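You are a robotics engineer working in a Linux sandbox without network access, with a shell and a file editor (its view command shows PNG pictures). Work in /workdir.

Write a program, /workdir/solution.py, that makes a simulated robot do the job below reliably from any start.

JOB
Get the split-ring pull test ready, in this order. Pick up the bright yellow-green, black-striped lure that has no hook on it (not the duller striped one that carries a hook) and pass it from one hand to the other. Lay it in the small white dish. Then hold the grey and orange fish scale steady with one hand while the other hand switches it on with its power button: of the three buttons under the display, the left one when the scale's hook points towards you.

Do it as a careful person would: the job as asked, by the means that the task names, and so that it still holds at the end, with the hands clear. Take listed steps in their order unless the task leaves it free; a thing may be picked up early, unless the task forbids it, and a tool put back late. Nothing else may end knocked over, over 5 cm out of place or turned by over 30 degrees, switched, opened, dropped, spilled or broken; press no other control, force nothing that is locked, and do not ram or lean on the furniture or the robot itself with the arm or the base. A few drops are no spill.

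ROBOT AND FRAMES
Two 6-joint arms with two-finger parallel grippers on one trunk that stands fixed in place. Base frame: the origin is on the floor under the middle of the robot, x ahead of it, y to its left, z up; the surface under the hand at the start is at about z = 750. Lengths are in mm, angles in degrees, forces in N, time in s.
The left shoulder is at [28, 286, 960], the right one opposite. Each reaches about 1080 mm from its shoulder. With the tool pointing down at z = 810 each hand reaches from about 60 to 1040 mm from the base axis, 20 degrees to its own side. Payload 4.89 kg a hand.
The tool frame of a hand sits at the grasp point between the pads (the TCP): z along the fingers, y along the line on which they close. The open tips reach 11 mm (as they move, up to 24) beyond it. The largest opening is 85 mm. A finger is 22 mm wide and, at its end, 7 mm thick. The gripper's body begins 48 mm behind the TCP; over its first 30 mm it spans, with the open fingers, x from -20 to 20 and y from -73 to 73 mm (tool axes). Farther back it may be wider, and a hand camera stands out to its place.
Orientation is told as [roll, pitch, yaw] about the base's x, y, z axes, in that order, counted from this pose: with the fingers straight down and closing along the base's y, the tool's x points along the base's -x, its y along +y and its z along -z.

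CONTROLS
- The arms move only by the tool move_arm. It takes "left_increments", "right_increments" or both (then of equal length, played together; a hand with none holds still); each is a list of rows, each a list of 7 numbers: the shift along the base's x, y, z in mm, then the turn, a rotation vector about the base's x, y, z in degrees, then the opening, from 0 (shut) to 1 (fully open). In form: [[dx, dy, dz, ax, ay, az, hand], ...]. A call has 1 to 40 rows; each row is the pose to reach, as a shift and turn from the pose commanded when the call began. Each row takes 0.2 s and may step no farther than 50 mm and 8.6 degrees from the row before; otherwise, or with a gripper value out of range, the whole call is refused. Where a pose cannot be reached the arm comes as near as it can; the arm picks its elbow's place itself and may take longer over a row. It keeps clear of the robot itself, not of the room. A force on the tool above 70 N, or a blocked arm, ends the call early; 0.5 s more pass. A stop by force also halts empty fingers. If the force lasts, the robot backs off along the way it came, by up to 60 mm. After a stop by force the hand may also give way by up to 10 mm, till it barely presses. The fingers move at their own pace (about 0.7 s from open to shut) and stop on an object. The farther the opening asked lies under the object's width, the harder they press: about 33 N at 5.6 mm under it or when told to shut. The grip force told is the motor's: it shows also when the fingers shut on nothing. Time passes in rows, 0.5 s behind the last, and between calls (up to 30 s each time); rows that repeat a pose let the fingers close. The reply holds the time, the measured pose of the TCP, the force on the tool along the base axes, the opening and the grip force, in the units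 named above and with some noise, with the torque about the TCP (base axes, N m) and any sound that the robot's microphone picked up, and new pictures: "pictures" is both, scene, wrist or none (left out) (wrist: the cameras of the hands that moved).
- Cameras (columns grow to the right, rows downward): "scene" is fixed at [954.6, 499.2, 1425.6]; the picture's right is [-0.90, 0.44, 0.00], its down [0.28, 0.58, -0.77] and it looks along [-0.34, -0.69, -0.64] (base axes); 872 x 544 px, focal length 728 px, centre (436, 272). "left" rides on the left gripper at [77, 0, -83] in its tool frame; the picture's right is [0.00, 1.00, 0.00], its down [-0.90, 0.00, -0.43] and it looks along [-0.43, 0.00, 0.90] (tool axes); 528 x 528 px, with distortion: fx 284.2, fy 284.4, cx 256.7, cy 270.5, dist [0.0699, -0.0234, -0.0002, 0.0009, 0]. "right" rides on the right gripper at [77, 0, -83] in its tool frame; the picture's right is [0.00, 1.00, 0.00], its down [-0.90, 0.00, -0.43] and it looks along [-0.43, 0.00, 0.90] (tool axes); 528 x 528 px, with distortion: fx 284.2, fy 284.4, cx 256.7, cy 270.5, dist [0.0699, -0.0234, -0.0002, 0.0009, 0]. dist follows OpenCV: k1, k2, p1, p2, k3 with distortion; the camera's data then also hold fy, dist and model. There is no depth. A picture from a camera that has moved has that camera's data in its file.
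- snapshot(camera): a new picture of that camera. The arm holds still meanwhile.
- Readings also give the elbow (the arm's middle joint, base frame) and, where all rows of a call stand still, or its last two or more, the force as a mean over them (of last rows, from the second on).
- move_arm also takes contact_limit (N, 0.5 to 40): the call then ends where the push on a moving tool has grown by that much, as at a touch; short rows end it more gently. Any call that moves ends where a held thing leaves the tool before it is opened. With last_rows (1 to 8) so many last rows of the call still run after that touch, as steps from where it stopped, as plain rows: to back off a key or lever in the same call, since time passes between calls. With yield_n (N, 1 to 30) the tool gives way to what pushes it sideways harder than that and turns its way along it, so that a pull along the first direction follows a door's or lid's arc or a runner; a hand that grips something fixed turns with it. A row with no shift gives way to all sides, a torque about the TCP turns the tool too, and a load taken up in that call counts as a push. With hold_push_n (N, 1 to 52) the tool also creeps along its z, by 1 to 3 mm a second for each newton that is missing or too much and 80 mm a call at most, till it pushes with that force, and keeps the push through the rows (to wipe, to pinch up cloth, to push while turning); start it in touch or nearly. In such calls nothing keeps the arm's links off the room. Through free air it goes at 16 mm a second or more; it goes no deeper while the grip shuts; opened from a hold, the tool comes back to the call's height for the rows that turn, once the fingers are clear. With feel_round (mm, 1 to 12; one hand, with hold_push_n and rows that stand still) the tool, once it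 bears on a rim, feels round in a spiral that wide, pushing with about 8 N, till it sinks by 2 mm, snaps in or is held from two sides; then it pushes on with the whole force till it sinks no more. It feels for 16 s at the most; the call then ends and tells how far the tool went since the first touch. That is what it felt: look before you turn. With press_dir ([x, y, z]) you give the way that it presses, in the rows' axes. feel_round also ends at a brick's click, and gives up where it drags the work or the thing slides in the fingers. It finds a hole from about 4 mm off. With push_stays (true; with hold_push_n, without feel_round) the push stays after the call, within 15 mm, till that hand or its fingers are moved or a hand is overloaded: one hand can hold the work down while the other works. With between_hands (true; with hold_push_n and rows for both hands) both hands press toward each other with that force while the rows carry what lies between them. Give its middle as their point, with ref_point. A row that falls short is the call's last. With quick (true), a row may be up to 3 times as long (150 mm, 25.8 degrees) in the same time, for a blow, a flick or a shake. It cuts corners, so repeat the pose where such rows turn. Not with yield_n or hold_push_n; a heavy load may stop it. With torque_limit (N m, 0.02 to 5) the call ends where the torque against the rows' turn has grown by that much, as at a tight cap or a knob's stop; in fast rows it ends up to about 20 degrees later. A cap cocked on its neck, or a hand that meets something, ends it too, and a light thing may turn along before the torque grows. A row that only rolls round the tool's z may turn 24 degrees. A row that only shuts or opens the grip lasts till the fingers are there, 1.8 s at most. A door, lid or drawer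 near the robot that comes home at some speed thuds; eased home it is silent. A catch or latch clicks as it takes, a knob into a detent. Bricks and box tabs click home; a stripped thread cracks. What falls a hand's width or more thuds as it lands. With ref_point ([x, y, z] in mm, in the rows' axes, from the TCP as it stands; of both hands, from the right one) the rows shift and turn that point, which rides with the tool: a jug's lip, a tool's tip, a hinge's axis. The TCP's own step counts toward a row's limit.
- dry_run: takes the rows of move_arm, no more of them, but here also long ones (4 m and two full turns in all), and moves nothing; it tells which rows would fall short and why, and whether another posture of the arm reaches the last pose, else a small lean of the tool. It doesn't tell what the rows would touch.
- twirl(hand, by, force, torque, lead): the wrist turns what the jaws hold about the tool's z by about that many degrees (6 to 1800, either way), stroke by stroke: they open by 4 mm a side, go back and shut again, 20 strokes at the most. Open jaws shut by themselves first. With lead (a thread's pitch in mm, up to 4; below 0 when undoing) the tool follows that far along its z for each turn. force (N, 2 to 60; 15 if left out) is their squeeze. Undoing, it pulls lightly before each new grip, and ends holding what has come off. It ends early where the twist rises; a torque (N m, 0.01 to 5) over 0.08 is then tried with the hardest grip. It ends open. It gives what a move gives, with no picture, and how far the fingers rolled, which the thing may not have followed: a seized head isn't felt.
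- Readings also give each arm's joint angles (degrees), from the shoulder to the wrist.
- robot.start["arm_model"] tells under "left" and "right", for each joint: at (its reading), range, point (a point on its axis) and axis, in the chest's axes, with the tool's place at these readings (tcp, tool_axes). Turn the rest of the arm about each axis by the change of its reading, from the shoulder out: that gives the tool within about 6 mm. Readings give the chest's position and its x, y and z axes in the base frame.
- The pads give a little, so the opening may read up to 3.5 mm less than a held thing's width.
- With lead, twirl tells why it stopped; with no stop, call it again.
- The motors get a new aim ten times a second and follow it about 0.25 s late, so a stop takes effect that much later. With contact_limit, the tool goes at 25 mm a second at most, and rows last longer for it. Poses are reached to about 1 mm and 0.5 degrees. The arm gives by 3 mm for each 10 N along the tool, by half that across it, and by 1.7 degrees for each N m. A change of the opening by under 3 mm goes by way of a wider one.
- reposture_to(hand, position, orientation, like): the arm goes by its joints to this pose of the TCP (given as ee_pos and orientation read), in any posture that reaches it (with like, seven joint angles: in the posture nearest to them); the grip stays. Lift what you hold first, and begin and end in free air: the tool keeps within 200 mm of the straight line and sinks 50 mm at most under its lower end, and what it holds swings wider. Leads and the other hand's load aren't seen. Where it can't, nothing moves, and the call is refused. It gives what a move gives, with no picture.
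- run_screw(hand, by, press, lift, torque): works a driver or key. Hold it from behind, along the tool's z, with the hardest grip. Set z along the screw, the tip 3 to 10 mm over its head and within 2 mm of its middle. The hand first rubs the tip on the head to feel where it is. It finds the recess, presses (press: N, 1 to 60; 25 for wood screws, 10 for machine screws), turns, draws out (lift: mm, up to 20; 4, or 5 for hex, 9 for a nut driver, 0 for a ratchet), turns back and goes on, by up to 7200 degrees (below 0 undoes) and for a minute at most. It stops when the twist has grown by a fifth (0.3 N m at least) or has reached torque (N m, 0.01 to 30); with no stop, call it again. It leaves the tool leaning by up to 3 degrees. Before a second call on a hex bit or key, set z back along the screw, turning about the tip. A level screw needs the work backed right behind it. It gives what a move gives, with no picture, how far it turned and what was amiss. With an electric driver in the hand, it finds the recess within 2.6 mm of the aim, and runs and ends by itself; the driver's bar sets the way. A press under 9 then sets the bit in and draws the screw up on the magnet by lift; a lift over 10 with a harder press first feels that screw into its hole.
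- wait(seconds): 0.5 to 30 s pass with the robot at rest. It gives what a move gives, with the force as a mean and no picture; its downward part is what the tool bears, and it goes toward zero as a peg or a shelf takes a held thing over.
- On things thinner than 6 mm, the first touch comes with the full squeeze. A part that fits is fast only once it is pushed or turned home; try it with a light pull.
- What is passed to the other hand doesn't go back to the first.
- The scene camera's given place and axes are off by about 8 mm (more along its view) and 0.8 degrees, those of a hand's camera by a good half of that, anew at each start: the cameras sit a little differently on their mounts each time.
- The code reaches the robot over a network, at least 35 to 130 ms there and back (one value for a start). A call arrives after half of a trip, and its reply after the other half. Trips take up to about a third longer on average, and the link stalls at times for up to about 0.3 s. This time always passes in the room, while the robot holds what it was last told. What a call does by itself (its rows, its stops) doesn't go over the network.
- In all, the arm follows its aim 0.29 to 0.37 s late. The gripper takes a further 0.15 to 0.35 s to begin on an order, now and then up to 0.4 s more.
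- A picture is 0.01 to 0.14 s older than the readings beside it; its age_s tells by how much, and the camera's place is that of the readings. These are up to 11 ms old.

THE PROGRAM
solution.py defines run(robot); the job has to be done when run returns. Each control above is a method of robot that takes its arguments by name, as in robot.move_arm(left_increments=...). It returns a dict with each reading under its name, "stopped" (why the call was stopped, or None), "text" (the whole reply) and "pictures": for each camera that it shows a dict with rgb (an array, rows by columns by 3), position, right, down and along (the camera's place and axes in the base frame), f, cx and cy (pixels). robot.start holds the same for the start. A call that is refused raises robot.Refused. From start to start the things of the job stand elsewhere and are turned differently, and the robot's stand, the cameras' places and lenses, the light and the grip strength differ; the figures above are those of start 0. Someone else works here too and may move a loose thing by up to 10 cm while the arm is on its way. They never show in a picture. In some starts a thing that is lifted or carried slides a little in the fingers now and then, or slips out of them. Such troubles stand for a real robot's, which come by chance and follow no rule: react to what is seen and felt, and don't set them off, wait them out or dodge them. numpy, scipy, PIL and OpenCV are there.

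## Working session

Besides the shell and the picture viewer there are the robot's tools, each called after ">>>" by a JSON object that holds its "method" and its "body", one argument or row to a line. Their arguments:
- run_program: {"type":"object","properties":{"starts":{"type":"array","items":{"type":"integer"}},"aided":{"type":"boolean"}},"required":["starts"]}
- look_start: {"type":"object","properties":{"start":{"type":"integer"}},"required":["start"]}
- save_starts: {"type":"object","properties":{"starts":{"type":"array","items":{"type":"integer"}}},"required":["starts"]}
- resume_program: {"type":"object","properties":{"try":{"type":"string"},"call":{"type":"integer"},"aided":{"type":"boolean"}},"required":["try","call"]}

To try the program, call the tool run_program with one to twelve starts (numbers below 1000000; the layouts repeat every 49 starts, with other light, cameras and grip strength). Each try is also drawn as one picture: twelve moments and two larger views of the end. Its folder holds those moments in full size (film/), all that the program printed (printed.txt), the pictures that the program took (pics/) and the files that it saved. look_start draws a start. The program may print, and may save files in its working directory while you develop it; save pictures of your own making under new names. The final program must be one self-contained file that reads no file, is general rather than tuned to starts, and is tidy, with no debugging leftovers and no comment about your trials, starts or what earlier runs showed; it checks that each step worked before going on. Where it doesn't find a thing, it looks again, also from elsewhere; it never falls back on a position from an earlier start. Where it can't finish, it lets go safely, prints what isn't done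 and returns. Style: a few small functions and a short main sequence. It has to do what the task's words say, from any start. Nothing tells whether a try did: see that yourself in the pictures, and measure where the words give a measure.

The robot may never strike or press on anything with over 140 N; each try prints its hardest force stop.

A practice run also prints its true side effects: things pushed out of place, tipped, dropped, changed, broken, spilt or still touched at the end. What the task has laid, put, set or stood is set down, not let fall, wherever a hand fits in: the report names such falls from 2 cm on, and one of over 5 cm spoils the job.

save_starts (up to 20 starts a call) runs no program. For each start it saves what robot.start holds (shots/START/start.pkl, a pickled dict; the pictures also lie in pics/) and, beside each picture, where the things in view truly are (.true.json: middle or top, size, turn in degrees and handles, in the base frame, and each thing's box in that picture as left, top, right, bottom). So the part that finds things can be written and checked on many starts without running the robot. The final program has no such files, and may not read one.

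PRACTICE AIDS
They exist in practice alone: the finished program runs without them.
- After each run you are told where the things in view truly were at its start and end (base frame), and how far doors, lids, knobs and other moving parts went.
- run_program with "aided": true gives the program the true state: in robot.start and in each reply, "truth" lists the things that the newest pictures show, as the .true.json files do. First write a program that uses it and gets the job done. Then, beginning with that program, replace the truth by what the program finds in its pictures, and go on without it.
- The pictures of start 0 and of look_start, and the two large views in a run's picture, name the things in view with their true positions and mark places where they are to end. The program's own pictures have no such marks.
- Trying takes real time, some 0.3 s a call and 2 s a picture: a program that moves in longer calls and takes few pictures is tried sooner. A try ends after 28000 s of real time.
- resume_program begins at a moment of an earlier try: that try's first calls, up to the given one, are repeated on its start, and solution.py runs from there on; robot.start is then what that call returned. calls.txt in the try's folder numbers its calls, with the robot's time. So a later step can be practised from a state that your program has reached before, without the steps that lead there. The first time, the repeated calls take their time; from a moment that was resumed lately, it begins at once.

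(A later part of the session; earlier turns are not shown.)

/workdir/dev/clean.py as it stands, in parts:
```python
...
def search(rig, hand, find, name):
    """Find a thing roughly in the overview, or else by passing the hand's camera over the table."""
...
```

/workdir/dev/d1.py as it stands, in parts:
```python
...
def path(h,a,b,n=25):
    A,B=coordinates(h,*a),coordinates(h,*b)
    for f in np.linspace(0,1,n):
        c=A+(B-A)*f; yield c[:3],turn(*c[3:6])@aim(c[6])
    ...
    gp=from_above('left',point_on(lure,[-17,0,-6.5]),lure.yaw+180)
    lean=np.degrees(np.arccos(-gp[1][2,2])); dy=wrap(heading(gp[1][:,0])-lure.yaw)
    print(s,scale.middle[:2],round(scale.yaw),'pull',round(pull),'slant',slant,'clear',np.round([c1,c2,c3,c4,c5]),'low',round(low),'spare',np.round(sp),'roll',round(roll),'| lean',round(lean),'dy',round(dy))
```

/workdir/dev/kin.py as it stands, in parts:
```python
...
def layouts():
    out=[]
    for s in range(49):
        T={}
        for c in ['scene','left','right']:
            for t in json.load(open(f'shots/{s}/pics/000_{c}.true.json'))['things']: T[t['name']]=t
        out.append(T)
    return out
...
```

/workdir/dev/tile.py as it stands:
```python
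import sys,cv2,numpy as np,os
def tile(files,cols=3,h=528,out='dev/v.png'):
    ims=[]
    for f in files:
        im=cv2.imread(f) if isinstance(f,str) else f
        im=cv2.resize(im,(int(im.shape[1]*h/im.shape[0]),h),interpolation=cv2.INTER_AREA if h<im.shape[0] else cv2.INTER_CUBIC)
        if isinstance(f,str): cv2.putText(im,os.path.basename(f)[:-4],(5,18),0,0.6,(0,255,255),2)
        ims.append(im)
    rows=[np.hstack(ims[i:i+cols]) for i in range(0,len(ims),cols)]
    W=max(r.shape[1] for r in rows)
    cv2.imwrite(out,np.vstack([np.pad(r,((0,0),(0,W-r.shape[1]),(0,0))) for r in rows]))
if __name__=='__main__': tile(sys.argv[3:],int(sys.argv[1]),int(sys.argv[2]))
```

```bash
cd /workdir; sed -i 's/np.arccos(-gp\[1\]\[2,2\])/np.arccos(min(1,-gp[1][2,2]))/' dev/d1.py; python3 dev/d1.py; cat runs/011_start103/log.txt | cut -c1-190 | sed -n 4,36p
python3 - <<'E'
import sys,glob,cv2; sys.path.insert(0,'dev')
from tile import tile
ims=[]
for d in sorted(glob.glob('runs/011_*')):
    f=sorted(glob.glob(d+'/pics/*_right.png'))[-1]; im=cv2.imread(f)[30:330,110:410].copy(); cv2.putText(im,d[-3:],(4,16),0,.6,(255,255,0),1); ims.append(im)
for d in sorted(glob.glob('runs/011_*')):
    f=sorted(glob.glob(d+'/pics/*_left.png'))[-1]; im=cv2.imread(f)[100:400,20:320].copy(); cv2.putText(im,d[-3:],(4,16),0,.6,(255,255,0),1); ims.append(im)
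tile(ims,6,240)
E
```

```text
0 [955.  15.] -1 pull 0 slant 80 clear [30. 79. 75. 77. 79.] low 832 spare [ 67. 104.] roll 126 | lean 0 dy 0
1 [955. -85.] -1 pull 0 slant 80 clear [30. 79. 75. 77. 79.] low 832 spare [ 44. 153.] roll 136 | lean 0 dy 0
2 [929.   0.] 25 pull 0 slant 80 clear [30. 79. 75. 77. 79.] low 832 spare [181. 162.] roll 165 | lean 0 dy 0
3 [935.  34.] -13 pull 0 slant 80 clear [30. 79. 75. 77. 79.] low 832 spare [29. 83.] roll 105 | lean 0 dy 0
4 [999.  77.] 3 pull 0 slant 80 clear [30. 79. 75. 77. 79.] low 832 spare [49. 40.] roll 126 | lean 0 dy 0
5 [905. -85.] -1 pull 0 slant 80 clear [30. 79. 75. 77. 79.] low 832 spare [ 93. 198.] roll 136 | lean 0 dy 0
6 [910.  65.] -13 pull 0 slant 80 clear [30. 79. 75. 77. 72.] low 832 spare [56. 84.] roll 102 | lean 0 dy 0
7 [946. -25.] 0 pull 0 slant 80 clear [30. 79. 75. 77. 79.] low 832 spare [ 73. 134.] roll 131 | lean 0 dy -6
8 [955. -35.] -1 pull 0 slant 80 clear [30. 79. 75. 77. 79.] low 832 spare [ 57. 129.] roll 131 | lean 0 dy 0
9 [955. -35.] -1 pull 0 slant 80 clear [30. 79. 75. 77. 79.] low 832 spare [ 57. 129.] roll 131 | lean 0 dy 0
10 [990. -38.] 1 pull 0 slant 74 clear [24. 74. 75. 77. 74.] low 832 spare [ 46. 103.] roll 143 | lean 0 dy 0
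11 [942. -16.] -8 pull 0 slant 80 clear [30. 79. 75. 77. 79.] low 832 spare [ 41. 117.] roll 118 | lean 0 dy 0
12 [976.   1.] -4 pull 0 slant 80 clear [30. 79. 75. 77. 78.] low 832 spare [30. 87.] roll 122 | lean 0 dy 0
13 [1005.  -35.] -1 pull 0 slant 66 clear [16. 66. 68. 75. 66.] low 832 spare [42. 85.] roll 151 | lean 0 dy 0
14 [977.   7.] -12 pull 0 slant 70 clear [20. 70. 71. 77. 68.] low 832 spare [24. 66.] roll 125 | lean 0 dy 0
15 [1001.    8.] -16 pull 10 slant 62 clear [13. 55. 58. 74. 55.] low 832 spare [16. 35.] roll 131 | lean 0 dy 0
16 [990.  16.] -11 pull 0 slant 68 clear [18. 68. 70. 76. 68.] low 832 spare [23. 52.] roll 129 | lean 0 dy 0
17 [1044.  -55.] -21 pull 85 slant 62 clear [13. 19. 11. 74. 19.] low 832 spare [13. 17.] roll 127 | lean 0 dy 0
18 [1005.  -35.] -1 pull 0 slant 66 clear [16. 66. 68. 75. 66.] low 832 spare [42. 85.] roll 151 | lean 0 dy 0
19 [955. -35.] -1 pull 0 slant 80 clear [30. 79. 75. 77. 79.] low 832 spare [ 57. 129.] roll 131 | lean 0 dy 0
20 [905.  15.] -1 pull 0 slant 80 clear [30. 79. 75. 77. 79.] low 832 spare [117. 146.] roll 126 | lean 0 dy 0
21 [1005.  -85.] -1 pull 15 slant 64 clear [15. 54. 56. 74. 54.] low 832 spare [ 47. 107.] roll 157 | lean 0 dy 0
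22 [935.  32.] -8 pull 0 slant 80 clear [30. 79. 75. 77. 79.] low 832 spare [55. 96.] roll 113 | lean 0 dy 0
23 [1005.  -35.] -1 pull 0 slant 66 clear [16. 66. 68. 75. 66.] low 832 spare [42. 85.] roll 151 | lean 0 dy 0
24 [937.  48.] -5 pull 0 slant 80 clear [30. 79. 75. 77. 79.] low 832 spare [70. 92.] roll 116 | lean 0 dy 0
25 [1005.  -35.] -1 pull 0 slant 66 clear [16. 66. 68. 75. 66.] low 832 spare [42. 85.] roll 151 | lean 0 dy 0
26 [882. -41.] -19 pull 0 slant 80 clear [30. 79. 75. 77. 60.] low 832 spare [ 39. 154.] roll 104 | lean 0 dy 0
27 [955. -35.] -1 pull 0 slant 80 clear [30. 79. 75. 77. 74.] low 832 spare [ 57. 129.] roll 131 | lean 0 dy 0
28 [1032.  -48.] 8 pull 10 slant 62 clear [13. 55. 58. 74. 55.] low 832 spare [57. 78.] roll 168 | lean 0 dy 0
29 [955. -85.] -1 pull 0 slant 80 clear [30. 79. 75. 77. 79.] low 832 spare [ 44. 153.] roll 136 | lean 0 dy 0
30 [905. -85.] -1 pull 0 slant 80 clear [30. 79. 75. 77. 79.] low 832 spare [ 93. 198.] roll 136 | lean 0 dy 0
31 [1005.  -35.] -1 pull 0 slant 66 clear [16. 66. 68. 75. 66.] low 832 spare [42. 85.] roll 151 | lean 0 dy 0
32 [1033.   11.] 2 pull 0 slant 62 clear [13. 62. 64. 74. 57.] low 832 spare [44. 43.] roll 156 | lean 0 dy 0
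33 [1005.  -35.] -1 pull 0 slant 66 clear [16. 66. 68. 75. 66.] low 832 spare [42. 85.] roll 151 | lean 0 dy 0
34 [955. -35.] -1 pull 0 slant 80 clear [30. 79. 75. 77. 79.] low 832 spare [ 57. 129.] roll 131 | lean 0 dy 0
35 [1005.  -85.] -1 pull 15 slant 64 clear [15. 54. 56. 74. 52.] low 832 spare [ 47. 107.] roll 157 | lean 0 dy 0
36 [905.  15.] -1 pull 0 slant 80 clear [30. 79. 75. 77. 79.] low 832 spare [117. 146.] roll 126 | lean 0 dy 0
37 [1005.  -85.] -1 pull 15 slant 64 clear [15. 54. 56. 74. 54.] low 832 spare [ 47. 107.] roll 157 | lean 0 dy 0
38 [905.  15.] -1 pull 0 slant 80 clear [30. 79. 75. 77. 79.] low 832 spare [117. 146.] roll 126 | lean 0 dy 0
39 [955. -35.] -1 pull 0 slant 80 clear [30. 79. 75. 77. 79.] low 832 spare [ 57. 129.] roll 131 | lean 0 dy 0
40 [955. -35.] -1 pull 0 slant 80 clear [30. 79. 75. 77. 79.] low 832 spare [ 57. 129.] roll 131 | lean 0 dy 0
41 [955. -35.] -1 pull 0 slant 80 clear [30. 79. 75. 77. 79.] low 832 spare [ 57. 129.] roll 131 | lean 0 dy 0
42 [955.  15.] -1 pull 0 slant 80 clear [30. 79. 75. 77. 79.] low 832 spare [ 67. 104.] roll 126 | lean 0 dy 0
43 [955. -35.] -1 pull 0 slant 80 clear [30. 79. 75. 77. 79.] low 832 spare [ 57. 129.] roll 131 | lean 0 dy -1
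44 [966.  -6.] -25 pull 15 slant 62 clear [13. 52. 55. 74. 40.] low 832 spare [10. 48.] roll 118 | lean 0 dy 0
45 [1005.   15.] -1 pull 0 slant 72 clear [22. 72. 73. 77. 72.] low 832 spare [39. 61.] roll 138 | lean 0 dy 0
46 [955. -35.] -1 pull 0 slant 80 clear [30. 79. 75. 77. 79.] low 832 spare [ 57. 129.] roll 131 | lean 0 dy 0
47 [890.  -4.] 5 pull 0 slant 80 clear [30. 79. 75. 77. 79.] low 832 spare [154. 180.] roll 137 | lean 0 dy 0
48 [933. -22.] 3 pull 0 slant 80 clear [30. 79. 75. 77. 79.] low 832 spare [ 99. 149.] roll 136 | lean 0 dy 0
4 t=11.6 pass_lure>pick_up>home_in>move | l [567, 130, 838] g42.0 F[0, -1, -1]
5 t=12.5 pass_lure>pick_up>home_in>look | l [567, 131, 838] g42.0 F[0, 0, 0]
6 t=13.5 pass_lure>pick_up>home_in>move | l [558, 129, 838] g42.0 F[0, 0, -1]
7 t=14.5 pass_lure>pick_up>home_in>look | l [558, 128, 838] g42.0 F[0, 0, 0]
8 t=17.6 pass_lure>pick_up>move | l [557, 130, 783] g42.0 F[0, 0, 0]
9 t=19.8 pass_lure>pick_up>shift | l [558, 130, 772] g42.0 F[0, 0, 2] STOP stopped in row 8 (left hand): the force on the tool changed by as much as was asked; the commanded pose now lies on
10 t=20.7 pass_lure>pick_up>shift | l [558, 130, 775] g42.0 F[-1, 0, 0]
11 t=21.7 pass_lure>pick_up>look | l [558, 130, 775] g42.0 F[1, 0, 1]
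12 t=23.9 pass_lure>pick_up>grip | l [558, 130, 775] g17.2 F[0, 0, 0]
13 t=25.0 pass_lure>pick_up>shift | l [557, 130, 825] g17.2 F[0, 0, 0]
14 t=33.0 pass_lure>move | l [661, -2, 903] g17.2 F[0, 1, 0] | r [671, -106, 886] g50.7 F[0, 0, 0]
15 t=33.9 pass_lure>look | l [661, -2, 903] g17.2 F[1, 0, -1]
16 t=34.9 pass_lure>look | r [671, -106, 886] g50.7 F[0, 0, 0]
17 t=35.8 pass_lure>move | r [660, -79, 891] g50.7 F[0, 1, 0]
18 t=38.1 pass_lure>move | r [645, -45, 900] g50.7 F[0, -1, 0]
19 t=40.3 pass_lure>grip | r [645, -45, 899] g19.7 F[-1, 1, 0]
20 t=43.3 pass_lure>grip | l [661, -3, 905] g50.0 F[0, 0, 0]
21 t=44.7 pass_lure>shift | l [620, 86, 921] g50.0 F[0, 0, 1]
22 t=48.2 lay_in_dish>move | l [600, 350, 931] g50.0 F[0, 0, 0]
23 t=52.3 lay_in_dish>home_in>move | r [538, -282, 861] g11.9 F[0, 0, 0]
24 t=53.3 lay_in_dish>home_in>look | r [538, -282, 861] g11.9 F[-1, 0, -1]
25 t=54.3 lay_in_dish>home_in>move | r [527, -288, 861] g11.9 F[0, 0, 0]
26 t=55.2 lay_in_dish>home_in>look | r [527, -288, 861] g11.9 F[0, 0, 0]
27 t=57.6 lay_in_dish>put_down>move | r [528, -287, 821] g11.9 F[0, 1, 0]
28 t=62.5 lay_in_dish>put_down | r [527, -288, 784] g11.9 F[1, 0, 0] STOP stopped in row 22 (right hand): the force on the tool changed by as much as was asked; the commanded pose now lies o
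29 t=63.4 lay_in_dish>look | r [527, -288, 784] g11.9 F[0, 0, 1]
30 t=64.4 lay_in_dish>release>shift | r [526, -288, 786] g11.9 F[0, 0, -1]
31 t=66.3 lay_in_dish>release>grip | r [526, -288, 786] g27.5 F[-1, -1, 0]
32 t=67.5 lay_in_dish>release>shift | r [526, -287, 862] g27.5 F[0, 0, 1]
33 t=68.6 lay_in_dish>lies_in_dish>home_in>move | r [572, -287, 866] g27.5 F[0, 0, 0]
34 t=69.6 lay_in_dish>lies_in_dish>home_in>look | r [572, -287, 866] g27.5 F[0, 0, 0]
35 t=79.4 switch_on_scale>home_in>move | l [890, 14, 876] g0.0 F[0, 0, 0] | r [789, -82, 846] g85.4 F[0, 0, 0]
36 t=80.3 switch_on_scale>home_in>look | l [890, 14, 876] g0.0 F[0, 0, 0]
```

View /workdir/dev/v.png

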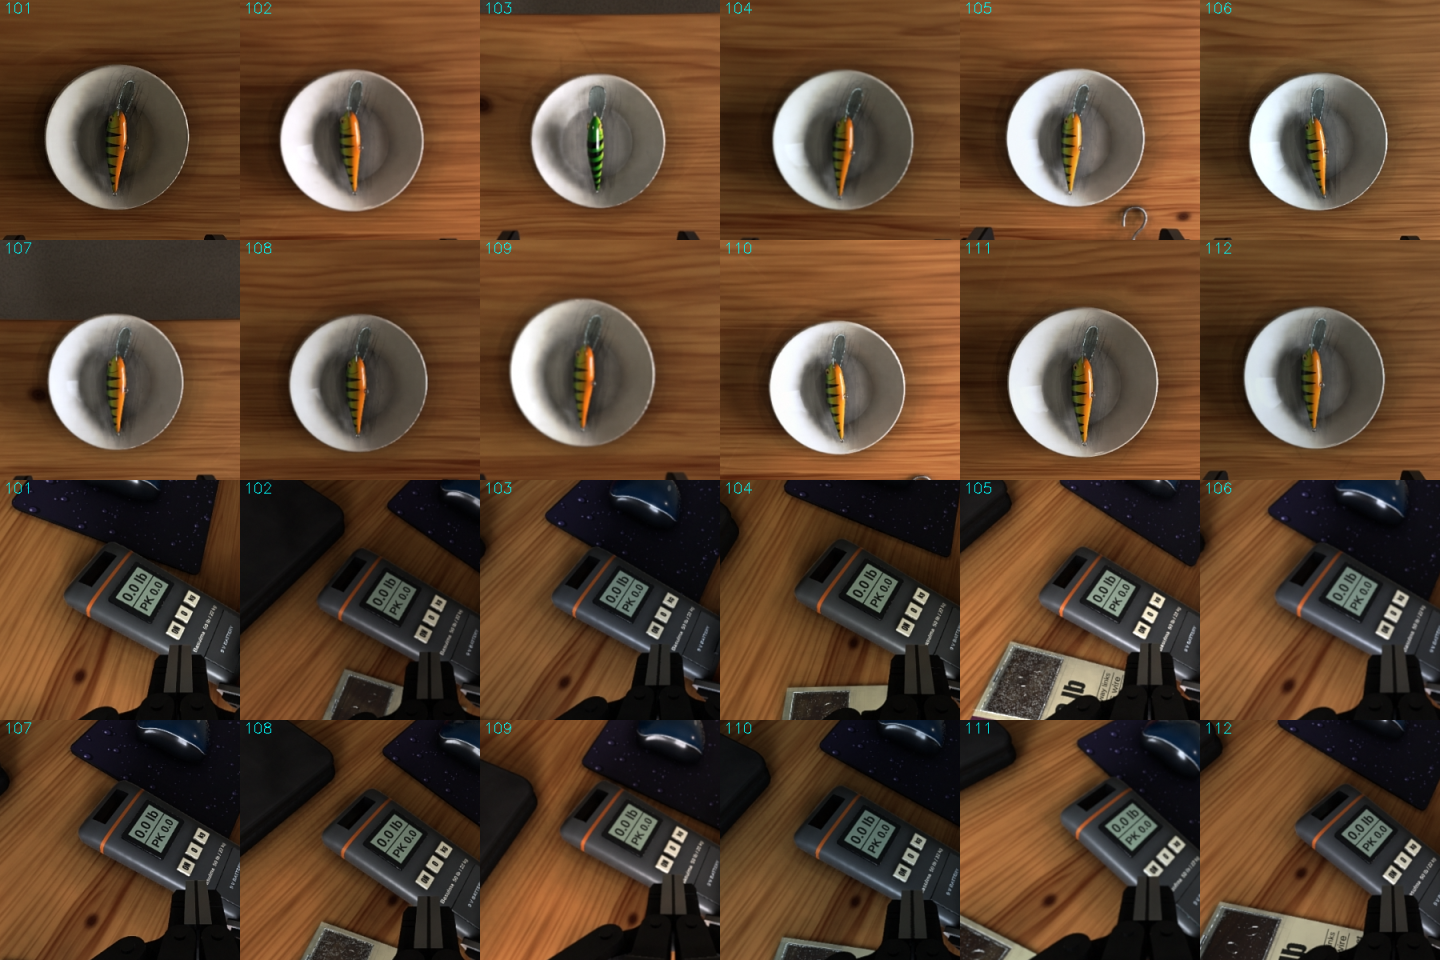

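```bash
cd /workdir; cat > dev/gaps.py <<'E'
import sys,glob,re
for d in sorted(glob.glob(f'runs/{sys.argv[1]}*')):
    L=open(d+'/log.txt').read().splitlines(); out=[]; last={}
    for l in L:
        if 'switch_on' in l or 'check_dish' in l: 
            if 'HEARD' in l: out.append('<'+l.split()[0]+l.split('HEARD')[1][:30]+'>')
            continue
        for h,g in re.findall(r'\| ([lr]) \[[^\]]*\] g([\d.]+)',l):
            g=float(g)
            if g<26 and abs(last.get(h,0)-g)>0.25: out.append(f'{l.split()[0]}{h}:{g}'); last[h]=g
        if 'HEARD' in l: out.append('<'+l.split()[0]+l.split('HEARD')[1][:30]+'>')
    print(d[5:],len(L),*out)
E
python3 dev/gaps.py 011; sed -n 36,63p runs/011_start103/log.txt | cut -c1-170
python3 - <<'E'
import sys,glob,cv2; sys.path.insert(0,'dev')
from tile import tile
ims=[]
for d in ['runs/011_start103','runs/011_start101']:
  for f in sorted(glob.glob(d+'/pics/*t.png'))[6:12]:
    im=cv2.imread(f); cv2.putText(im,f[-13:-4],(4,16),0,.6,(255,255,0),1); ims.append(im)
tile(ims,6,300)
E
```

```text
011_start101 63 12l:17.3 19r:19.4 <46 click> 61l:0.0
011_start102 63 12l:17.5 19r:19.5 <46 click> 61l:0.0
011_start103 63 12l:17.2 19r:19.7 23r:11.9 <46 click> 61l:0.0
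011_start104 63 12l:16.7 19r:19.9 <46 click> 61l:0.1
011_start105 63 12l:16.7 19r:19.5 <46 click> 61l:0.0
011_start106 63 12l:16.8 19r:19.3 28r:18.7 <46 click> 61l:0.0
011_start107 63 12l:16.5 19r:19.5 <46 click> 61l:0.0
011_start108 63 12l:17.3 19r:19.5 <46 click> 61l:0.0
011_start109 63 12l:16.7 19r:19.7 <46 click> 61l:0.1
011_start110 63 12l:17.2 14l:16.0 19r:19.2 27r:18.6 <46 click> 61l:0.3
011_start111 63 12l:17.8 19r:19.9 <46 click> 61l:0.0
011_start112 63 12l:17.2 19r:19.6 <46 click> 61l:0.1
36 t=80.3 switch_on_scale>home_in>look | l [890, 14, 876] g0.0 F[0, 0, 0]
37 t=82.0 switch_on_scale>home_in>move | l [887, 13, 876] g0.0 F[-1, -1, 0] | r [785, -84, 846] g85.4 F[0, 1, 0]
38 t=82.9 switch_on_scale>home_in>look | l [887, 13, 876] g0.0 F[0, 0, 0]
39 t=87.7 switch_on_scale>move | r [828, -84, 776] g85.4 F[0, 0, 0]
40 t=88.6 switch_on_scale>look | l [887, 13, 876] g0.0 F[0, 1, 0]
41 t=91.5 switch_on_scale>grip | r [828, -84, 776] g71.9 F[0, 0, 0]
42 t=92.4 switch_on_scale>shift | r [828, -84, 776] g71.9 F[0, 0, 0]
43 t=94.5 switch_on_scale>press_power>home_in>move | l [892, -12, 850] g0.0 F[1, 0, 0]
44 t=95.5 switch_on_scale>press_power>home_in>look | l [892, -12, 850] g0.0 F[0, 0, 0]
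45 t=99.2 switch_on_scale>press_power>move | l [897, -57, 817] g0.0 F[-1, 1, 1]
46 t=103.3 switch_on_scale>press_power>shift | l [897, -57, 804] g0.0 F[0, -1, 2] STOP stopped in row 18 (left hand): the force on the tool changed by as much as was aske
47 t=104.3 switch_on_scale>press_power>shift | l [897, -57, 818] g0.0 F[0, 0, 0]
48 t=107.3 switch_on_scale>press_power>home_in>move | l [890, -13, 850] g0.0 F[0, 0, 0]
49 t=108.2 switch_on_scale>press_power>home_in>look | l [890, -13, 850] g0.0 F[0, -1, 0]
50 t=109.8 switch_on_scale | l [888, 16, 876] g0.0 F[0, 0, -1]
51 t=110.7 switch_on_scale | r [828, -84, 776] g71.9 F[0, 0, 0]
52 t=112.7 switch_on_scale>grip | r [828, -84, 775] g85.0 F[1, 0, 0]
53 t=114.0 switch_on_scale | r [784, -83, 848] g85.0 F[0, -1, 1]
54 t=115.2 check_dish>withdraw | l [882, 60, 915] g0.0 F[-1, 0, 0] | r [751, -82, 896] g85.0 F[0, 0, 0]
55 t=120.3 check_dish>withdraw | l [599, 349, 930] g0.0 F[0, 0, 0] | r [599, -420, 930] g85.0 F[0, 0, 0]
56 t=None check_dish>withdraw
57 t=122.1 check_dish>lies_in_dish>home_in>move | r [578, -280, 868] g85.0 F[1, 0, 0]
58 t=123.0 check_dish>lies_in_dish>home_in>look | r [578, -280, 868] g85.0 F[-1, 0, -1]
59 t=124.0 check_dish>lies_in_dish>home_in>move | r [572, -286, 868] g85.0 F[0, 0, 0]
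60 t=125.0 check_dish>lies_in_dish>home_in>look | r [572, -286, 868] g85.0 F[1, 0, 0]
61 t=126.2 withdraw | l [598, 348, 990] g0.0 F[0, 0, 0] | r [572, -287, 928] g85.0 F[0, 0, 1]
62 t=127.7 withdraw | l [602, 352, 931] g0.0 F[0, 0, 0] | r [604, -420, 928] g85.0 F[0, 0, 0]
63 t=None withdraw
```

View /workdir/dev/v.png

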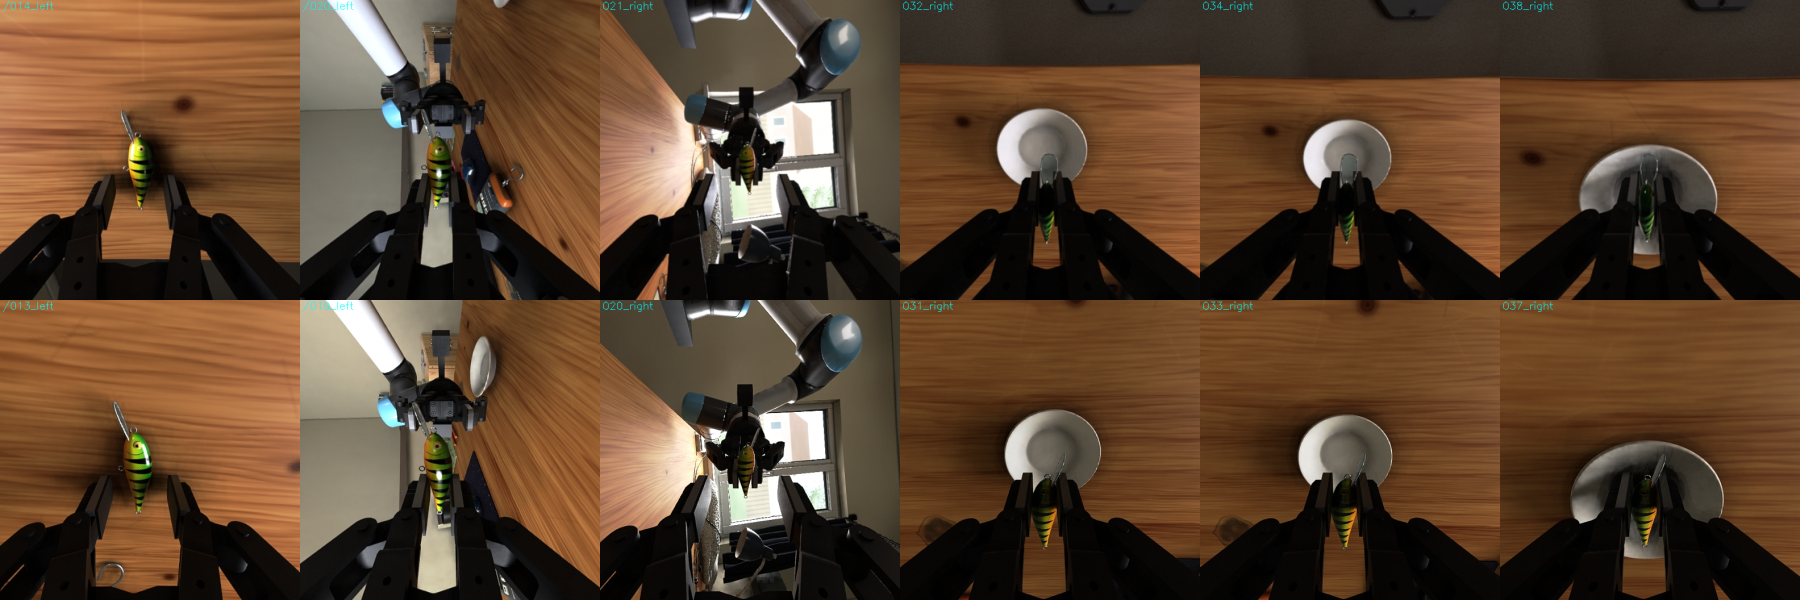

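```bash
cd /workdir; cat > dev/moved.py <<'E'
import sys,glob,re,json; sys.path.insert(0,'dev')
import kin,numpy as np
LT=kin.layouts()
for d in sorted(glob.glob(f'runs/{sys.argv[1]}*')):
    s=int(d.split('start')[1]); T=LT[s%49]; L=open(d+'/log.txt').read().splitlines()
    def pos(l,h): return np.array(eval(re.search(r'\| '+h+r' (\[[^\]]*\])',l).group(1)))
    g=[l for l in L if 'pick_up>grip' in l and '| l' in l]
    U=T['lime lure']; a=np.radians(U['yaw'])
    e=pos(g[0],'l')[:2]-(np.array(U['centre'][:2])+17*np.array([np.cos(a),np.sin(a)]))
    r=[l for l in L if 'lay_in_dish>release>grip' in l]; e2=pos(r[0],'r')[:2]+[15,0]-T['trinket dish']['centre'][:2] if r else [np.nan]*2
    r=[l for l in L if 'switch_on_scale>grip' in l]; S=T['fish scale']; a=np.radians(S['yaw']+90)
    e3=pos(r[0],'r')[:2]+77*np.array([np.cos(a),np.sin(a)])-S['centre'][:2] if r else [np.nan]*2
    print(s,s%49,np.round(e),np.round(e2),np.round(e3))
E
python3 dev/moved.py 011
```

```text
101 3 [0. 2.] [-1. -2.] [-1.  1.]
102 4 [-0. -2.] [-4.  1.] [ 2. -1.]
103 5 [-0.  0.] [-3. -1.] [-0. -0.]
104 6 [1. 5.] [0. 1.] [1. 3.]
105 7 [-2. -3.] [ 1. -1.] [-1. -1.]
106 8 [ 0. -1.] [-2.  0.] [-0. -0.]
107 9 [ 2. -3.] [-1.  0.] [-2. -0.]
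108 10 [-0. -1.] [-2.  1.] [-2.  0.]
109 11 [-1.  3.] [-3.  0.] [-2.  0.]
110 12 [ 1. -2.] [-2.  1.] [-3. -0.]
111 13 [3. 2.] [1. 1.] [-2. -1.]
112 14 [1. 2.] [-2. -2.] [-2. -1.]
```

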